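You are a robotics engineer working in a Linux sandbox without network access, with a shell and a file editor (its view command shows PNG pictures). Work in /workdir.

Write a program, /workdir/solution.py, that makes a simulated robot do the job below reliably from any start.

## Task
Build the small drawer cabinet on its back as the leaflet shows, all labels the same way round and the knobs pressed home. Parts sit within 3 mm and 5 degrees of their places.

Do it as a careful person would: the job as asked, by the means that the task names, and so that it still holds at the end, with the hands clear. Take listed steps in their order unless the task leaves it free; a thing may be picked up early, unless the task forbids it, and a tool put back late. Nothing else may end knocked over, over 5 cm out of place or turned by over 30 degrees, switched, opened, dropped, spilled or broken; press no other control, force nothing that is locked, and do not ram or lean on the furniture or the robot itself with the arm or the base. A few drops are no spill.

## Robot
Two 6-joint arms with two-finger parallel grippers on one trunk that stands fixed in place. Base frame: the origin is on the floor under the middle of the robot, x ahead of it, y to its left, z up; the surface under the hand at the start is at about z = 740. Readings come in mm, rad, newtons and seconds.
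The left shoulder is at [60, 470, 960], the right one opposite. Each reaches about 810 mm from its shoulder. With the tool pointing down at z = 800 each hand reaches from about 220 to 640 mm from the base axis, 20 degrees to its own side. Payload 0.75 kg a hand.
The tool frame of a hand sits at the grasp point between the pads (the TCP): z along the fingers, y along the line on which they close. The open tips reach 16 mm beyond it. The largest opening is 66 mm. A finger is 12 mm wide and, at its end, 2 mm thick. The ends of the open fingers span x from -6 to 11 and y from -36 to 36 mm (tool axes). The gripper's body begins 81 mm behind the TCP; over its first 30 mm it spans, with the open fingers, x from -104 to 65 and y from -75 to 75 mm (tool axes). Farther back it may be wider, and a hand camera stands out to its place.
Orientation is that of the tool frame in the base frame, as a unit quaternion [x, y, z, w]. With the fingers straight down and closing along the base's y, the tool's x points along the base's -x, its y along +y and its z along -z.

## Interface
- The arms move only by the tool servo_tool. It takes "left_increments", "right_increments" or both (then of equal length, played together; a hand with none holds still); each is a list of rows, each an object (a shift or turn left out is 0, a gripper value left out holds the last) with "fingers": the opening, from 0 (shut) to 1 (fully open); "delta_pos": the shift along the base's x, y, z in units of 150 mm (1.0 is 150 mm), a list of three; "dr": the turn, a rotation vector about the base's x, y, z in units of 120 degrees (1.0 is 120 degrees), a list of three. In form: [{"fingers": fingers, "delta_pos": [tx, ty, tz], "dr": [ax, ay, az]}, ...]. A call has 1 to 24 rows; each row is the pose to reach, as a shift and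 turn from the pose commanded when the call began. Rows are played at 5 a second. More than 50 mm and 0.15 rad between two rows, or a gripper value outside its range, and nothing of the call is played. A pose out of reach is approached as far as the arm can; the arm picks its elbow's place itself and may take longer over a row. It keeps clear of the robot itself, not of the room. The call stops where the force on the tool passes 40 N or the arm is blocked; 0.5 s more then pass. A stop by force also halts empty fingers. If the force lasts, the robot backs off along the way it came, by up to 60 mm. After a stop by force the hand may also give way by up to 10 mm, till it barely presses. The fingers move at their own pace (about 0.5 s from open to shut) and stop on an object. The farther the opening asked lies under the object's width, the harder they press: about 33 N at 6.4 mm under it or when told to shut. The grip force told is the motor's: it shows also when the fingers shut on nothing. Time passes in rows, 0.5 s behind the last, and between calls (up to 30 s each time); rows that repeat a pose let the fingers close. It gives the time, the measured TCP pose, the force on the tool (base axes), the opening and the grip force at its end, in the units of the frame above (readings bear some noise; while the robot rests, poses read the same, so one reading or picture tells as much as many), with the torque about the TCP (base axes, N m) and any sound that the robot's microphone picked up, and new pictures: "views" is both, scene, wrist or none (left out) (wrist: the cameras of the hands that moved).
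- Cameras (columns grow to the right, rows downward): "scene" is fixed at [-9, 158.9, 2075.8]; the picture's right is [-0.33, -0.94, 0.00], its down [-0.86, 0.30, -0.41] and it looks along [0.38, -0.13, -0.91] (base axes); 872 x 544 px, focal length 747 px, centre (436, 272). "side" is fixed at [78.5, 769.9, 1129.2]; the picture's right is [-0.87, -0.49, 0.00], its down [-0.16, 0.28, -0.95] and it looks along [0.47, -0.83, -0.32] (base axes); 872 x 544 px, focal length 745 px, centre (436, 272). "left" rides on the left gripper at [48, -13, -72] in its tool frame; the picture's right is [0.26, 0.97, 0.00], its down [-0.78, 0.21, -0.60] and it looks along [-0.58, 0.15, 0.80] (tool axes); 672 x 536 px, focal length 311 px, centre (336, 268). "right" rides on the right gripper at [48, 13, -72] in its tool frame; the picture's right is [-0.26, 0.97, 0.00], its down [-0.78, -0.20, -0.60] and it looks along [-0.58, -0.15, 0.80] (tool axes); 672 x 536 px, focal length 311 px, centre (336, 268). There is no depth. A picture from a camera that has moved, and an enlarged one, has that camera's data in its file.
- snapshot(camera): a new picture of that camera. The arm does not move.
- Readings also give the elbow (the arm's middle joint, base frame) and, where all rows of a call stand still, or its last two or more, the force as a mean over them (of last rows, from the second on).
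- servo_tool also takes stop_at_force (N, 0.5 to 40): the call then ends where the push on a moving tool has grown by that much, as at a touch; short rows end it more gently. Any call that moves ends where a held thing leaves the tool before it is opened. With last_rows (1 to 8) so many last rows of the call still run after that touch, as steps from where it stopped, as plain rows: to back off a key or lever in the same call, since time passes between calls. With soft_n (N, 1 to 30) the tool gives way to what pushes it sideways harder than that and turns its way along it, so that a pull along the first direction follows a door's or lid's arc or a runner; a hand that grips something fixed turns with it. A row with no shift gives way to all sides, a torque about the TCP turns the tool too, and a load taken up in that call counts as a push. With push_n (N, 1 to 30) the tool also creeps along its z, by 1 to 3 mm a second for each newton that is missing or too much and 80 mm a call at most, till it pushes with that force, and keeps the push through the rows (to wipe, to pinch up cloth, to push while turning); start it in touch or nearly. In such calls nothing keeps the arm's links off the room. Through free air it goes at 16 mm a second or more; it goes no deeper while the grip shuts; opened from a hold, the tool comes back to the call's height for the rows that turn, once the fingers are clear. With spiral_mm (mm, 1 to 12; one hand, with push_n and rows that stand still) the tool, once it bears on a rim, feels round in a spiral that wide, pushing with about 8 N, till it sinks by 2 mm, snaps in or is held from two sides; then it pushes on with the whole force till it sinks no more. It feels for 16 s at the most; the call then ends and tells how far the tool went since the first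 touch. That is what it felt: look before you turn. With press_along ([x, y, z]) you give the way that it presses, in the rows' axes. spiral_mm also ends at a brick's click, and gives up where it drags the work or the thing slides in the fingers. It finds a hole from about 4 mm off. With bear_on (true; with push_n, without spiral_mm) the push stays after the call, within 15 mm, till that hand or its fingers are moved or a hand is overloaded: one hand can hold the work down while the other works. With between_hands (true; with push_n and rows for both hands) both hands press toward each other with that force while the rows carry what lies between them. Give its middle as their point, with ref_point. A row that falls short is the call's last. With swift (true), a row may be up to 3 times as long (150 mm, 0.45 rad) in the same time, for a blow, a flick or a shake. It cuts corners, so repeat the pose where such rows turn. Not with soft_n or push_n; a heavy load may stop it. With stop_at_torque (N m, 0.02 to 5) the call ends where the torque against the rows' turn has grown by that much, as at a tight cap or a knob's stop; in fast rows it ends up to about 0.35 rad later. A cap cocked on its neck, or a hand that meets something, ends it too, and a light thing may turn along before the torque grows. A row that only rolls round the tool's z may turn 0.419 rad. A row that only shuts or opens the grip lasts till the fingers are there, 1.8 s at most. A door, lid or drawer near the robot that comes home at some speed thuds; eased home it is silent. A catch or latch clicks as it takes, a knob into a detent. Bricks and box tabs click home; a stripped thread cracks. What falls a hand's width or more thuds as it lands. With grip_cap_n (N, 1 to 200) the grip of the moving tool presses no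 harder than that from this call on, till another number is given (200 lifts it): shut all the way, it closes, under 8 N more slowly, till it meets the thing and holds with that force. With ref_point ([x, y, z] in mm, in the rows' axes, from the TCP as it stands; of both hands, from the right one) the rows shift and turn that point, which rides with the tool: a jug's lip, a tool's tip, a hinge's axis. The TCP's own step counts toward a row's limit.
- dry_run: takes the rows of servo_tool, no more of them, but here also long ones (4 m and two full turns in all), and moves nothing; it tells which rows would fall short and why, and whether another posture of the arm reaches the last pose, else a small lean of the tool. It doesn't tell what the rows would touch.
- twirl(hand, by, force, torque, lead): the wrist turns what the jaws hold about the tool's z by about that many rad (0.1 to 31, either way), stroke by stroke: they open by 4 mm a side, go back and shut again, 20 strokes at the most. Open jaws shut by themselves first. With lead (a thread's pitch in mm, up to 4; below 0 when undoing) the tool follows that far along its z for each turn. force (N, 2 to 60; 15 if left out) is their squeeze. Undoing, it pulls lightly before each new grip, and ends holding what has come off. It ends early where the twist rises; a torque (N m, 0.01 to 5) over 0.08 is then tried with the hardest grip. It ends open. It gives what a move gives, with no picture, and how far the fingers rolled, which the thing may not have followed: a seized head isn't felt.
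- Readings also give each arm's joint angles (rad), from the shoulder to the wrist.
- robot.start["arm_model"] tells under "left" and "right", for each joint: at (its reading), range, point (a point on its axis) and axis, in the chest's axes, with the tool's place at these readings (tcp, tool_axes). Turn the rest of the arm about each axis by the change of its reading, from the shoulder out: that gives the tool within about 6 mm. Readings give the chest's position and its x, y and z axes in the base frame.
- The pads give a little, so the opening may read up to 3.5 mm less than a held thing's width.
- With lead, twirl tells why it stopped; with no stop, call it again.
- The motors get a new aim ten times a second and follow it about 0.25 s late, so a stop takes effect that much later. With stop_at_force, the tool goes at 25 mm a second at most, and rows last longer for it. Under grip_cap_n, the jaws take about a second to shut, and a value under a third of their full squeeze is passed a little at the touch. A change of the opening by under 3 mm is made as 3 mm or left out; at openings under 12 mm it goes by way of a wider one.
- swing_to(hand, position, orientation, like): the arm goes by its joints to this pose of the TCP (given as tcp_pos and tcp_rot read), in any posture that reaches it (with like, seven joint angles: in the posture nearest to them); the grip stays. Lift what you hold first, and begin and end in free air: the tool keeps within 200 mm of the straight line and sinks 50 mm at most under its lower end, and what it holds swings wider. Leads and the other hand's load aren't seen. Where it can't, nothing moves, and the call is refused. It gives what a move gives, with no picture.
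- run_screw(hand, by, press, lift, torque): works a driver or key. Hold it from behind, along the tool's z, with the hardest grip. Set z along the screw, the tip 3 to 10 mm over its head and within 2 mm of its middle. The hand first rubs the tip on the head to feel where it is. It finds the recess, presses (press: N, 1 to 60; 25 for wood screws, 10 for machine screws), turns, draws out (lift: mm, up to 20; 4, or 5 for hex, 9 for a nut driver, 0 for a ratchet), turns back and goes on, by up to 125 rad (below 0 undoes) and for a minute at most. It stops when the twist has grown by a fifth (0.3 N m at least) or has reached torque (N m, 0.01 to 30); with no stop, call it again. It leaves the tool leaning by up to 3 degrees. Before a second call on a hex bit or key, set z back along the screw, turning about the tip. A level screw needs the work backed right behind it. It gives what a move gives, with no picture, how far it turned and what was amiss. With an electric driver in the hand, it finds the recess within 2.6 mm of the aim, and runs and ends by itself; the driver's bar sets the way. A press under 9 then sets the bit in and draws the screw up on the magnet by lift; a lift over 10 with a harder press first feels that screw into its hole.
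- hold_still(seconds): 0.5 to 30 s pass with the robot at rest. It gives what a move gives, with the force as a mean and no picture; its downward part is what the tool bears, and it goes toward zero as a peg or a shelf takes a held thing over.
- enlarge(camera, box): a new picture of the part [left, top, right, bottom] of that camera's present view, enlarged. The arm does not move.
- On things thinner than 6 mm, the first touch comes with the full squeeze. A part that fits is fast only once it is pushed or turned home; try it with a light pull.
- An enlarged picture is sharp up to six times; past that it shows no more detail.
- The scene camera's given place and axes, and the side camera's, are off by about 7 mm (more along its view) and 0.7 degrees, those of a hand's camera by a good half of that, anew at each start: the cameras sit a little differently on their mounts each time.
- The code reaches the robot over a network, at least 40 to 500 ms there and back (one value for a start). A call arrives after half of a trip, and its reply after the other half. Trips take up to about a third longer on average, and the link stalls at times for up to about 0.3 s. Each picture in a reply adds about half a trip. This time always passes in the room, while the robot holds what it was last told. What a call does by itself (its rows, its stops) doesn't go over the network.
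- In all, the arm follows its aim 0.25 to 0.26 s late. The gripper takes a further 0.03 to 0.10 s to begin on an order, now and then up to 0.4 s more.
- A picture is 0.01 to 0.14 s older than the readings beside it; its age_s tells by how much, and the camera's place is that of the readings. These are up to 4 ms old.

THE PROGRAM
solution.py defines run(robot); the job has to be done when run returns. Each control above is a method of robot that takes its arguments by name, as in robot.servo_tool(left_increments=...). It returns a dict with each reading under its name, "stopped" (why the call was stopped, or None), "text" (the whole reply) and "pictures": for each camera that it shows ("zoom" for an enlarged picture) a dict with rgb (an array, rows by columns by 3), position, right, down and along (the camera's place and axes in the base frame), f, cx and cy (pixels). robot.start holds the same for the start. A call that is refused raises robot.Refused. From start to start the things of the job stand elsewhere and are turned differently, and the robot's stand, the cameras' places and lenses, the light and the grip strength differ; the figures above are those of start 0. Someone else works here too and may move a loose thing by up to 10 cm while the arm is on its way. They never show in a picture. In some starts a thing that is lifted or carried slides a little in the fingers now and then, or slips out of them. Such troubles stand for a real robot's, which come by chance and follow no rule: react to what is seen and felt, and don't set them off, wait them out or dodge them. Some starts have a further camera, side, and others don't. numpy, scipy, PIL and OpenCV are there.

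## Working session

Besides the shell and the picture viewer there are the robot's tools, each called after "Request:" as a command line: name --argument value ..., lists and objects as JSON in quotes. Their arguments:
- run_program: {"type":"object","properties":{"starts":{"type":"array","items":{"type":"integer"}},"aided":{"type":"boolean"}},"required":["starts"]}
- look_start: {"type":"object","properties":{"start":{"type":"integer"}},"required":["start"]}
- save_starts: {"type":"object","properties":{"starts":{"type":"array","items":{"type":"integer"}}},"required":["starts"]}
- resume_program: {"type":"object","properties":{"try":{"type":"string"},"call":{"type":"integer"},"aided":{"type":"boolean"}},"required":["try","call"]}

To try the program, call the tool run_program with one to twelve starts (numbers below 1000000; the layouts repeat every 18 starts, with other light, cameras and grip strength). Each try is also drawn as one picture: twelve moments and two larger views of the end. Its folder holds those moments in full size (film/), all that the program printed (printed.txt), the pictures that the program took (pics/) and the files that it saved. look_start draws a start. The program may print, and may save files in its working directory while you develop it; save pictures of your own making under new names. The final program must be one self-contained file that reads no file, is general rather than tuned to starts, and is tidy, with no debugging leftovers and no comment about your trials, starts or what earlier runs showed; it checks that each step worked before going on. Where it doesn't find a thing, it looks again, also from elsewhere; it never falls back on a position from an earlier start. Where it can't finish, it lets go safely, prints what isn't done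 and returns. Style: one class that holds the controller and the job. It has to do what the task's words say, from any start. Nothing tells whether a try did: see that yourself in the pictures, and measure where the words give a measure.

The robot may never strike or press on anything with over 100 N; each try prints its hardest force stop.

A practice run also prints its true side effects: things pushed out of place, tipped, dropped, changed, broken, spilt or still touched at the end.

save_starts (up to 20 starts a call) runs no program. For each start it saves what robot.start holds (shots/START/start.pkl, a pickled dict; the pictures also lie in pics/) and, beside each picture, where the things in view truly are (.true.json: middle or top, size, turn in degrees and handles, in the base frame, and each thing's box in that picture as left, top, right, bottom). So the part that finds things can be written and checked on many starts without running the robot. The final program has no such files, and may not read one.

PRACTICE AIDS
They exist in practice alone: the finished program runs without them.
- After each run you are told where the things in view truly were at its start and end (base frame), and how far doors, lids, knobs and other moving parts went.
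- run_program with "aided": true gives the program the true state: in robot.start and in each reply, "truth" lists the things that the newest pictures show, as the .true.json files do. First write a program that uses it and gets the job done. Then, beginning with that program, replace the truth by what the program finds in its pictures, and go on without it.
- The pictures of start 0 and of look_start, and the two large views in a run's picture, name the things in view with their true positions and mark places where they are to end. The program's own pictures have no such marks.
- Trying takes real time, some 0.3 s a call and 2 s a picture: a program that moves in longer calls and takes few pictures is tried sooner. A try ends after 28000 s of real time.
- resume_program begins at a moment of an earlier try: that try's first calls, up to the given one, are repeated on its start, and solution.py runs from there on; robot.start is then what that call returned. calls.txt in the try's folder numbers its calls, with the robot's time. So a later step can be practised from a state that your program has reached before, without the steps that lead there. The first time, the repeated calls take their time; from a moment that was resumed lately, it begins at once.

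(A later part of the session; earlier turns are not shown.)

View /tmp/ends.png

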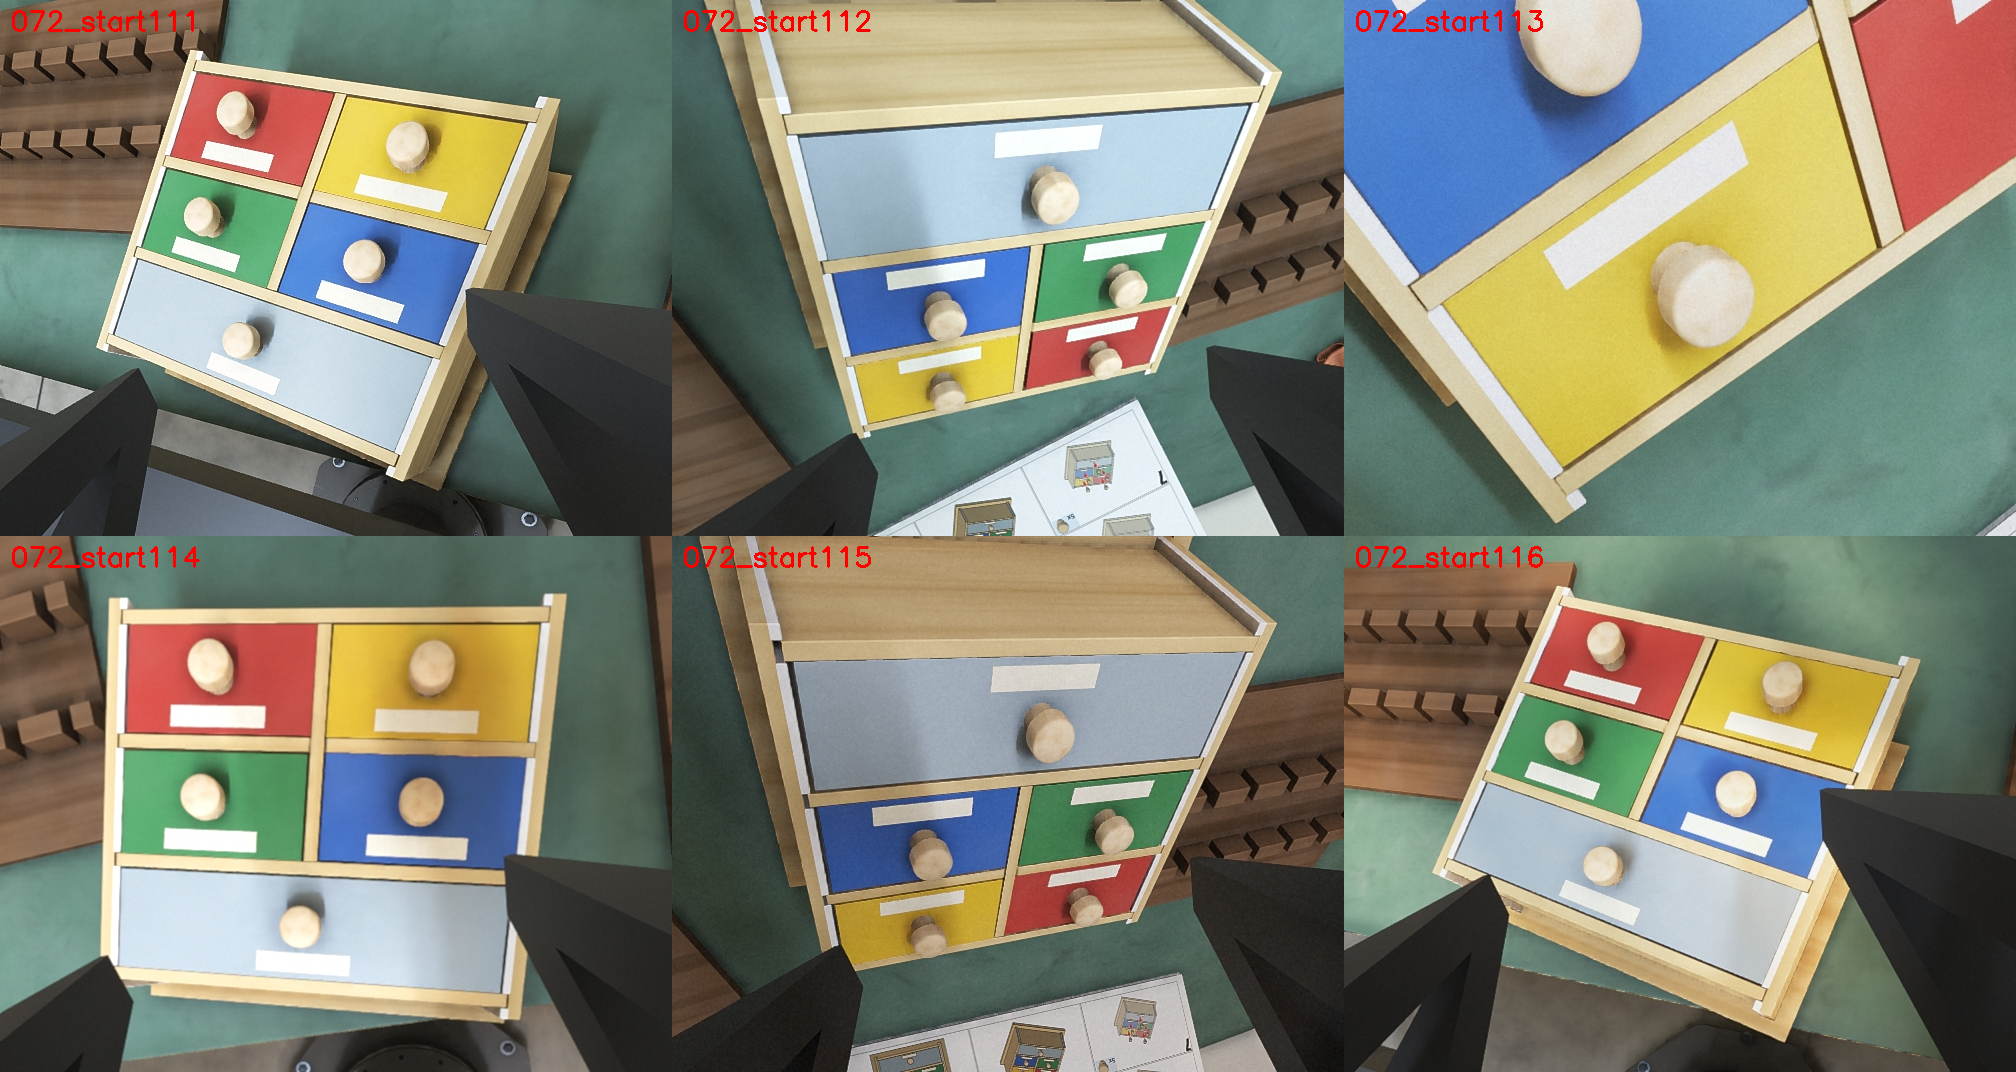

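View /workdir/runs/072_start113/film.png

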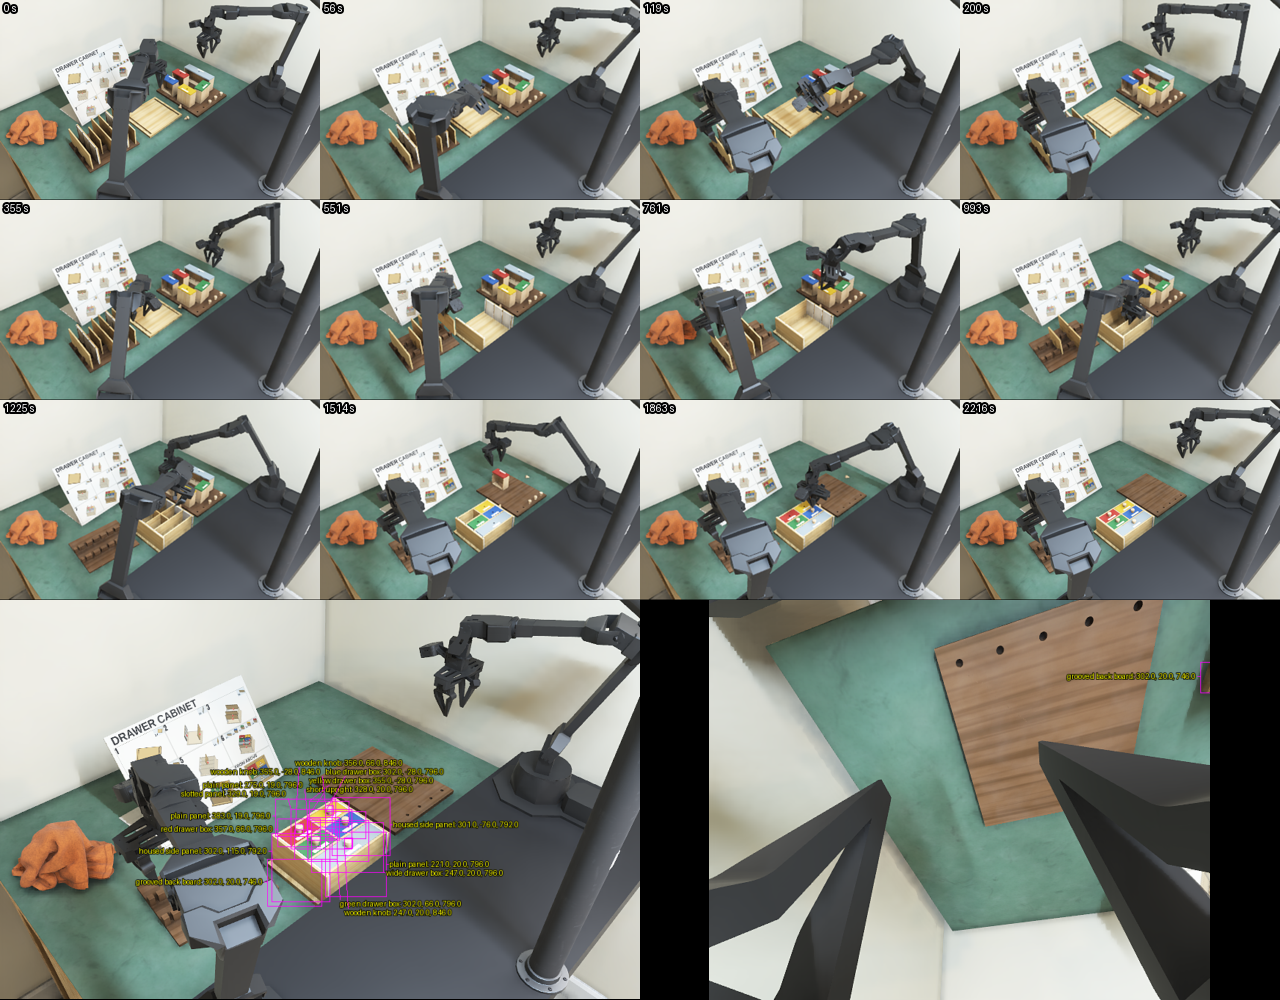

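Request:
run_program --starts '[117,118,119,120,122,123]' --aided false

```text
start 117: the program ran to its end; ended at 2103 s after 847 calls; force stops 0; side effects: none; picture: runs/073_start117/film.png
truly, at the start (base frame, mm): grooved back board middle [513.0, -5.0, 746.0], turned 92.0 degrees; housed side panel middle [481.0, 348.0, 796.0], turned 8.0 degrees; housed side panel middle [502.0, 205.0, 796.0], turned 8.0 degrees; slotted panel middle [497.0, 241.0, 792.0], turned 8.0 degrees; short upright middle [486.0, 312.0, 792.0], turned 8.0 degrees; plain panel middle [476.0, 384.0, 792.0], turned 8.0 degrees; plain panel middle [491.0, 277.0, 792.0], turned 8.0 degrees; plain panel middle [507.0, 170.0, 792.0], turned 8.0 degrees; red drawer box middle [635.0, -284.0, 792.0], turned -18.0 degrees; yellow drawer box middle [398.0, -170.0, 796.0], turned 1.0 degrees; green drawer box middle [407.0, -397.0, 796.0], turned 31.0 degrees; blue drawer box middle [546.0, -210.0, 796.0], turned 0.0 degrees; wide drawer box middle [562.0, -398.0, 796.0], turned -8.0 degrees; wooden knob middle [332.0, -195.0, 758.0], turned 90.0 degrees; wooden knob middle [332.0, -245.0, 758.0], turned 90.0 degrees; wooden knob middle [332.0, -295.0, 758.0], turned 90.0 degrees
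truly, at the end (base frame, mm): grooved back board middle [352.0, 12.0, 746.0], turned 81.0 degrees; housed side panel middle [336.0, -83.0, 792.0], turned -9.0 degrees; housed side panel middle [368.0, 106.0, 792.0], turned 171.0 degrees; slotted panel middle [378.0, 7.0, 796.0], turned -100.0 degrees; short upright middle [378.0, 7.0, 796.0], turned -10.0 degrees; plain panel middle [272.0, 25.0, 796.0], turned 80.0 degrees; plain panel middle [325.0, 17.0, 796.0], turned -100.0 degrees; plain panel middle [432.0, -2.0, 796.0], turned -100.0 degrees; red drawer box middle [414.0, 48.0, 796.0], turned -100.0 degrees; yellow drawer box middle [397.0, -44.0, 796.0], turned -99.0 degrees; green drawer box middle [360.0, 58.0, 796.0], turned -99.0 degrees; blue drawer box middle [344.0, -35.0, 796.0], turned -99.0 degrees; wide drawer box middle [299.0, 21.0, 796.0], turned -99.0 degrees; wooden knob middle [360.0, 58.0, 846.0], turned 160.0 degrees; wooden knob middle [299.0, 21.0, 846.0], turned -85.0 degrees; wooden knob middle [344.0, -35.0, 846.0], turned -83.0 degrees
Setback: the left arm was stopped: stopped in row 20 (left hand): the held thing left the tool; the commanded pose is now the measured one.
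Setback: no clear way for the right arm.
Setback: no clear way for the right arm.

start 118: the program ran to its end; ended at 2042 s after 799 calls; force stops 0; side effects: none; picture: runs/073_start118/film.png
truly, at the start (base frame, mm): grooved back board middle [506.0, -30.0, 746.0], turned -90.0 degrees; housed side panel middle [520.0, 297.0, 796.0], turned 0.0 degrees; housed side panel middle [520.0, 153.0, 796.0], turned 0.0 degrees; slotted panel middle [520.0, 189.0, 792.0], turned 0.0 degrees; short upright middle [520.0, 261.0, 792.0], turned 0.0 degrees; plain panel middle [520.0, 333.0, 792.0], turned 0.0 degrees; plain panel middle [520.0, 225.0, 792.0], turned 0.0 degrees; plain panel middle [520.0, 117.0, 792.0], turned 0.0 degrees; red drawer box middle [595.0, -360.0, 796.0], turned -2.0 degrees; yellow drawer box middle [521.0, -176.0, 771.0], turned 153.0 degrees; green drawer box middle [474.0, -356.0, 796.0], turned -2.0 degrees; blue drawer box middle [599.0, -276.0, 796.0], turned -2.0 degrees; wide drawer box middle [531.0, -443.0, 796.0], turned -2.0 degrees; wooden knob middle [386.0, -252.0, 758.0], turned 88.0 degrees; wooden knob middle [384.0, -302.0, 758.0], turned 88.0 degrees; wooden knob middle [382.0, -352.0, 758.0], turned 88.0 degrees
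truly, at the end (base frame, mm): grooved back board middle [362.0, -25.0, 746.0], turned -109.0 degrees; housed side panel middle [331.0, -115.0, 792.0], turned -19.0 degrees; housed side panel middle [394.0, 65.0, 792.0], turned 161.0 degrees; slotted panel middle [388.0, -34.0, 796.0], turned -109.0 degrees; short upright middle [388.0, -34.0, 796.0], turned -19.0 degrees; plain panel middle [286.0, 2.0, 796.0], turned 71.0 degrees; plain panel middle [337.0, -16.0, 796.0], turned -109.0 degrees; plain panel middle [439.0, -52.0, 796.0], turned -109.0 degrees; red drawer box middle [428.0, 1.0, 796.0], turned -109.0 degrees; yellow drawer box middle [398.0, -88.0, 796.0], turned -109.0 degrees; green drawer box middle [378.0, 19.0, 796.0], turned -109.0 degrees; blue drawer box middle [347.0, -70.0, 796.0], turned -109.0 degrees; wide drawer box middle [311.0, -7.0, 796.0], turned -109.0 degrees; wooden knob middle [378.0, 19.0, 846.0], turned 91.0 degrees; wooden knob middle [311.0, -7.0, 846.0], turned -92.0 degrees; wooden knob middle [347.0, -70.0, 846.0], turned 120.0 degrees
Setback: the left camera does not find the board.

start 119: the program ran to its end; ended at 1974 s after 736 calls; force stops 0; side effects: none; picture: runs/073_start119/film.png
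truly, at the start (base frame, mm): grooved back board middle [509.0, 6.0, 746.0], turned -84.0 degrees; housed side panel middle [514.0, 347.0, 796.0], turned 1.0 degrees; housed side panel middle [517.0, 203.0, 796.0], turned 1.0 degrees; slotted panel middle [516.0, 239.0, 792.0], turned 1.0 degrees; short upright middle [514.0, 311.0, 792.0], turned 1.0 degrees; plain panel middle [513.0, 383.0, 792.0], turned 1.0 degrees; plain panel middle [515.0, 275.0, 792.0], turned 1.0 degrees; plain panel middle [517.0, 168.0, 792.0], turned 1.0 degrees; red drawer box middle [593.0, -309.0, 796.0], turned -6.0 degrees; yellow drawer box middle [481.0, -212.0, 796.0], turned 174.0 degrees; green drawer box middle [472.0, -296.0, 796.0], turned -6.0 degrees; blue drawer box middle [602.0, -224.0, 796.0], turned -6.0 degrees; wide drawer box middle [524.0, -387.0, 796.0], turned -6.0 degrees; wooden knob middle [391.0, -187.0, 758.0], turned 84.0 degrees; wooden knob middle [386.0, -237.0, 758.0], turned 84.0 degrees; wooden knob middle [380.0, -287.0, 758.0], turned 84.0 degrees
truly, at the end (base frame, mm): grooved back board middle [397.0, 22.0, 746.0], turned -102.0 degrees; housed side panel middle [417.0, 115.0, 792.0], turned 168.0 degrees; housed side panel middle [376.0, -72.0, 792.0], turned -12.0 degrees; slotted panel middle [423.0, 16.0, 796.0], turned -102.0 degrees; short upright middle [423.0, 16.0, 796.0], turned 168.0 degrees; plain panel middle [318.0, 39.0, 796.0], turned 78.0 degrees; plain panel middle [370.0, 28.0, 796.0], turned -102.0 degrees; plain panel middle [476.0, 4.0, 796.0], turned -102.0 degrees; red drawer box middle [459.0, 57.0, 796.0], turned -102.0 degrees; yellow drawer box middle [439.0, -36.0, 796.0], turned -102.0 degrees; green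 drawer box middle [407.0, 67.0, 796.0], turned -102.0 degrees; blue drawer box middle [387.0, -25.0, 796.0], turned -102.0 degrees; wide drawer box middle [344.0, 34.0, 796.0], turned -102.0 degrees; wooden knob middle [344.0, 34.0, 846.0], turned -55.0 degrees; wooden knob middle [407.0, 67.0, 846.0], turned -170.0 degrees; wooden knob middle [459.0, 57.0, 846.0], turned -165.0 degrees
Setback: something is in the right hand's way.

start 120: the program ran to its end; ended at 1750 s after 768 calls; force stops 0; side effects: none; picture: runs/073_start120/film.png
truly, at the start (base frame, mm): grooved back board middle [526.0, -68.0, 746.0], turned -90.0 degrees; housed side panel middle [520.0, 297.0, 796.0], turned 0.0 degrees; housed side panel middle [520.0, 153.0, 796.0], turned 0.0 degrees; slotted panel middle [520.0, 189.0, 792.0], turned 0.0 degrees; short upright middle [520.0, 261.0, 792.0], turned 0.0 degrees; plain panel middle [520.0, 333.0, 792.0], turned 0.0 degrees; plain panel middle [520.0, 225.0, 792.0], turned 0.0 degrees; plain panel middle [520.0, 117.0, 792.0], turned 0.0 degrees; red drawer box middle [708.0, -381.0, 784.0], turned -107.0 degrees; yellow drawer box middle [493.0, -220.0, 796.0], turned 73.0 degrees; green drawer box middle [493.0, -345.0, 796.0], turned -106.0 degrees; blue drawer box middle [604.0, -267.0, 796.0], turned 0.0 degrees; wide drawer box middle [544.0, -438.0, 796.0], turned 0.0 degrees; wooden knob middle [389.0, -254.0, 758.0], turned 90.0 degrees; wooden knob middle [390.0, -304.0, 758.0], turned 90.0 degrees; wooden knob middle [390.0, -354.0, 758.0], turned 90.0 degrees
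truly, at the end (base frame, mm): grooved back board middle [365.0, -22.0, 746.0], turned -112.0 degrees; housed side panel middle [330.0, -111.0, 792.0], turned -22.0 degrees; housed side panel middle [401.0, 67.0, 792.0], turned 159.0 degrees; slotted panel middle [391.0, -33.0, 796.0], turned -112.0 degrees; short upright middle [391.0, -32.0, 796.0], turned -21.0 degrees; plain panel middle [290.0, 8.0, 796.0], turned -112.0 degrees; plain panel middle [340.0, -13.0, 796.0], turned -112.0 degrees; plain panel middle [441.0, -52.0, 796.0], turned -112.0 degrees; red drawer box middle [433.0, 2.0, 796.0], turned -112.0 degrees; yellow drawer box middle [398.0, -86.0, 796.0], turned -112.0 degrees; green drawer box middle [383.0, 21.0, 796.0], turned -112.0 degrees; blue drawer box middle [349.0, -67.0, 796.0], turned -112.0 degrees; wide drawer box middle [315.0, -3.0, 796.0], turned -112.0 degrees; wooden knob middle [383.0, 21.0, 846.0], turned 84.0 degrees; wooden knob middle [315.0, -3.0, 846.0], turned -158.0 degrees; wooden knob middle [349.0, -67.0, 846.0], turned -159.0 degrees

start 122: the program ran to its end; ended at 1978 s after 845 calls; force stops 0; side effects: none; picture: runs/073_start122/film.png
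truly, at the start (base frame, mm): grooved back board middle [521.0, -64.0, 746.0], turned 84.0 degrees; housed side panel middle [499.0, 298.0, 796.0], turned -1.0 degrees; housed side panel middle [497.0, 154.0, 796.0], turned -1.0 degrees; slotted panel middle [498.0, 190.0, 792.0], turned -1.0 degrees; short upright middle [499.0, 262.0, 792.0], turned -1.0 degrees; plain panel middle [500.0, 334.0, 792.0], turned -1.0 degrees; plain panel middle [498.0, 226.0, 792.0], turned -1.0 degrees; plain panel middle [497.0, 118.0, 792.0], turned -1.0 degrees; red drawer box middle [691.0, -333.0, 763.0], turned 134.0 degrees; yellow drawer box middle [427.0, -266.0, 796.0], turned -178.0 degrees; green drawer box middle [430.0, -351.0, 796.0], turned 2.0 degrees; blue drawer box middle [560.0, -273.0, 796.0], turned 108.0 degrees; wide drawer box middle [473.0, -437.0, 796.0], turned 15.0 degrees; wooden knob middle [334.0, -254.0, 758.0], turned 92.0 degrees; wooden knob middle [336.0, -304.0, 758.0], turned 92.0 degrees; wooden knob middle [338.0, -354.0, 758.0], turned 92.0 degrees
truly, at the end (base frame, mm): grooved back board middle [327.0, -13.0, 746.0], turned 68.0 degrees; housed side panel middle [292.0, -102.0, 792.0], turned -22.0 degrees; housed side panel middle [363.0, 76.0, 792.0], turned 158.0 degrees; slotted panel middle [352.0, -24.0, 796.0], turned -112.0 degrees; short upright middle [352.0, -24.0, 796.0], turned 158.0 degrees; plain panel middle [253.0, 18.0, 796.0], turned -112.0 degrees; plain panel middle [302.0, -3.0, 796.0], turned 68.0 degrees; plain panel middle [403.0, -43.0, 796.0], turned -112.0 degrees; red drawer box middle [395.0, 11.0, 796.0], turned -112.0 degrees; yellow drawer box middle [359.0, -77.0, 796.0], turned -112.0 degrees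; green drawer box middle [345.0, 31.0, 796.0], turned -112.0 degrees; blue drawer box middle [311.0, -58.0, 796.0], turned -112.0 degrees; wide drawer box middle [277.0, 7.0, 796.0], turned -112.0 degrees; wooden knob middle [277.0, 7.0, 846.0], turned -148.0 degrees; wooden knob middle [345.0, 31.0, 846.0], turned -117.0 degrees; wooden knob middle [310.0, -57.0, 846.0], turned 167.0 degrees
Setback: the side does not sit in its place.
Setback: the left arm was stopped: stopped in row 10 (left hand): the held thing left the tool; the commanded pose is now the measured one.
Setback: the right arm was stopped: stopped in row 7 (right hand): the held thing left the tool; the commanded pose is now the measured one.
Setback: the blue drawer is not where it was.

start 123: the program ran to its end; ended at 1959 s after 782 calls; force stops 0; side effects: none; picture: runs/073_start123/film.png
truly, at the start (base frame, mm): grooved back board middle [490.0, 3.0, 746.0], turned -5.0 degrees; housed side panel middle [466.0, 346.0, 796.0], turned 1.0 degrees; housed side panel middle [470.0, 203.0, 796.0], turned 1.0 degrees; slotted panel middle [469.0, 239.0, 792.0], turned 1.0 degrees; short upright middle [467.0, 311.0, 792.0], turned 1.0 degrees; plain panel middle [465.0, 382.0, 792.0], turned 1.0 degrees; plain panel middle [468.0, 275.0, 792.0], turned 1.0 degrees; plain panel middle [471.0, 167.0, 792.0], turned 1.0 degrees; red drawer box middle [546.0, -295.0, 796.0], turned 0.0 degrees; yellow drawer box middle [436.0, -195.0, 796.0], turned 68.0 degrees; green drawer box middle [424.0, -295.0, 796.0], turned 0.0 degrees; blue drawer box middle [546.0, -210.0, 796.0], turned 0.0 degrees; wide drawer box middle [503.0, -409.0, 796.0], turned 161.0 degrees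; wooden knob middle [332.0, -195.0, 758.0], turned 90.0 degrees; wooden knob middle [301.0, -303.0, 753.0], turned 175.0 degrees; wooden knob middle [332.0, -295.0, 758.0], turned 90.0 degrees
truly, at the end (base frame, mm): grooved back board middle [352.0, 20.0, 746.0], turned 77.0 degrees; housed side panel middle [330.0, -73.0, 792.0], turned -13.0 degrees; housed side panel middle [373.0, 113.0, 792.0], turned 167.0 degrees; slotted panel middle [378.0, 13.0, 796.0], turned -103.0 degrees; short upright middle [378.0, 13.0, 796.0], turned -14.0 degrees; plain panel middle [273.0, 38.0, 796.0], turned 77.0 degrees; plain panel middle [325.0, 26.0, 796.0], turned 77.0 degrees; plain panel middle [431.0, 1.0, 796.0], turned -103.0 degrees; red drawer box middle [414.0, 52.0, 796.0], turned -104.0 degrees; yellow drawer box middle [394.0, -39.0, 796.0], turned -103.0 degrees; green drawer box middle [362.0, 65.0, 796.0], turned -103.0 degrees; blue drawer box middle [340.0, -26.0, 796.0], turned -103.0 degrees; wide drawer box middle [299.0, 31.0, 796.0], turned -103.0 degrees; wooden knob middle [340.0, -26.0, 846.0], turned -72.0 degrees; wooden knob middle [394.0, -39.0, 846.0], turned -47.0 degrees; wooden knob middle [299.0, 31.0, 846.0], turned -166.0 degrees
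```

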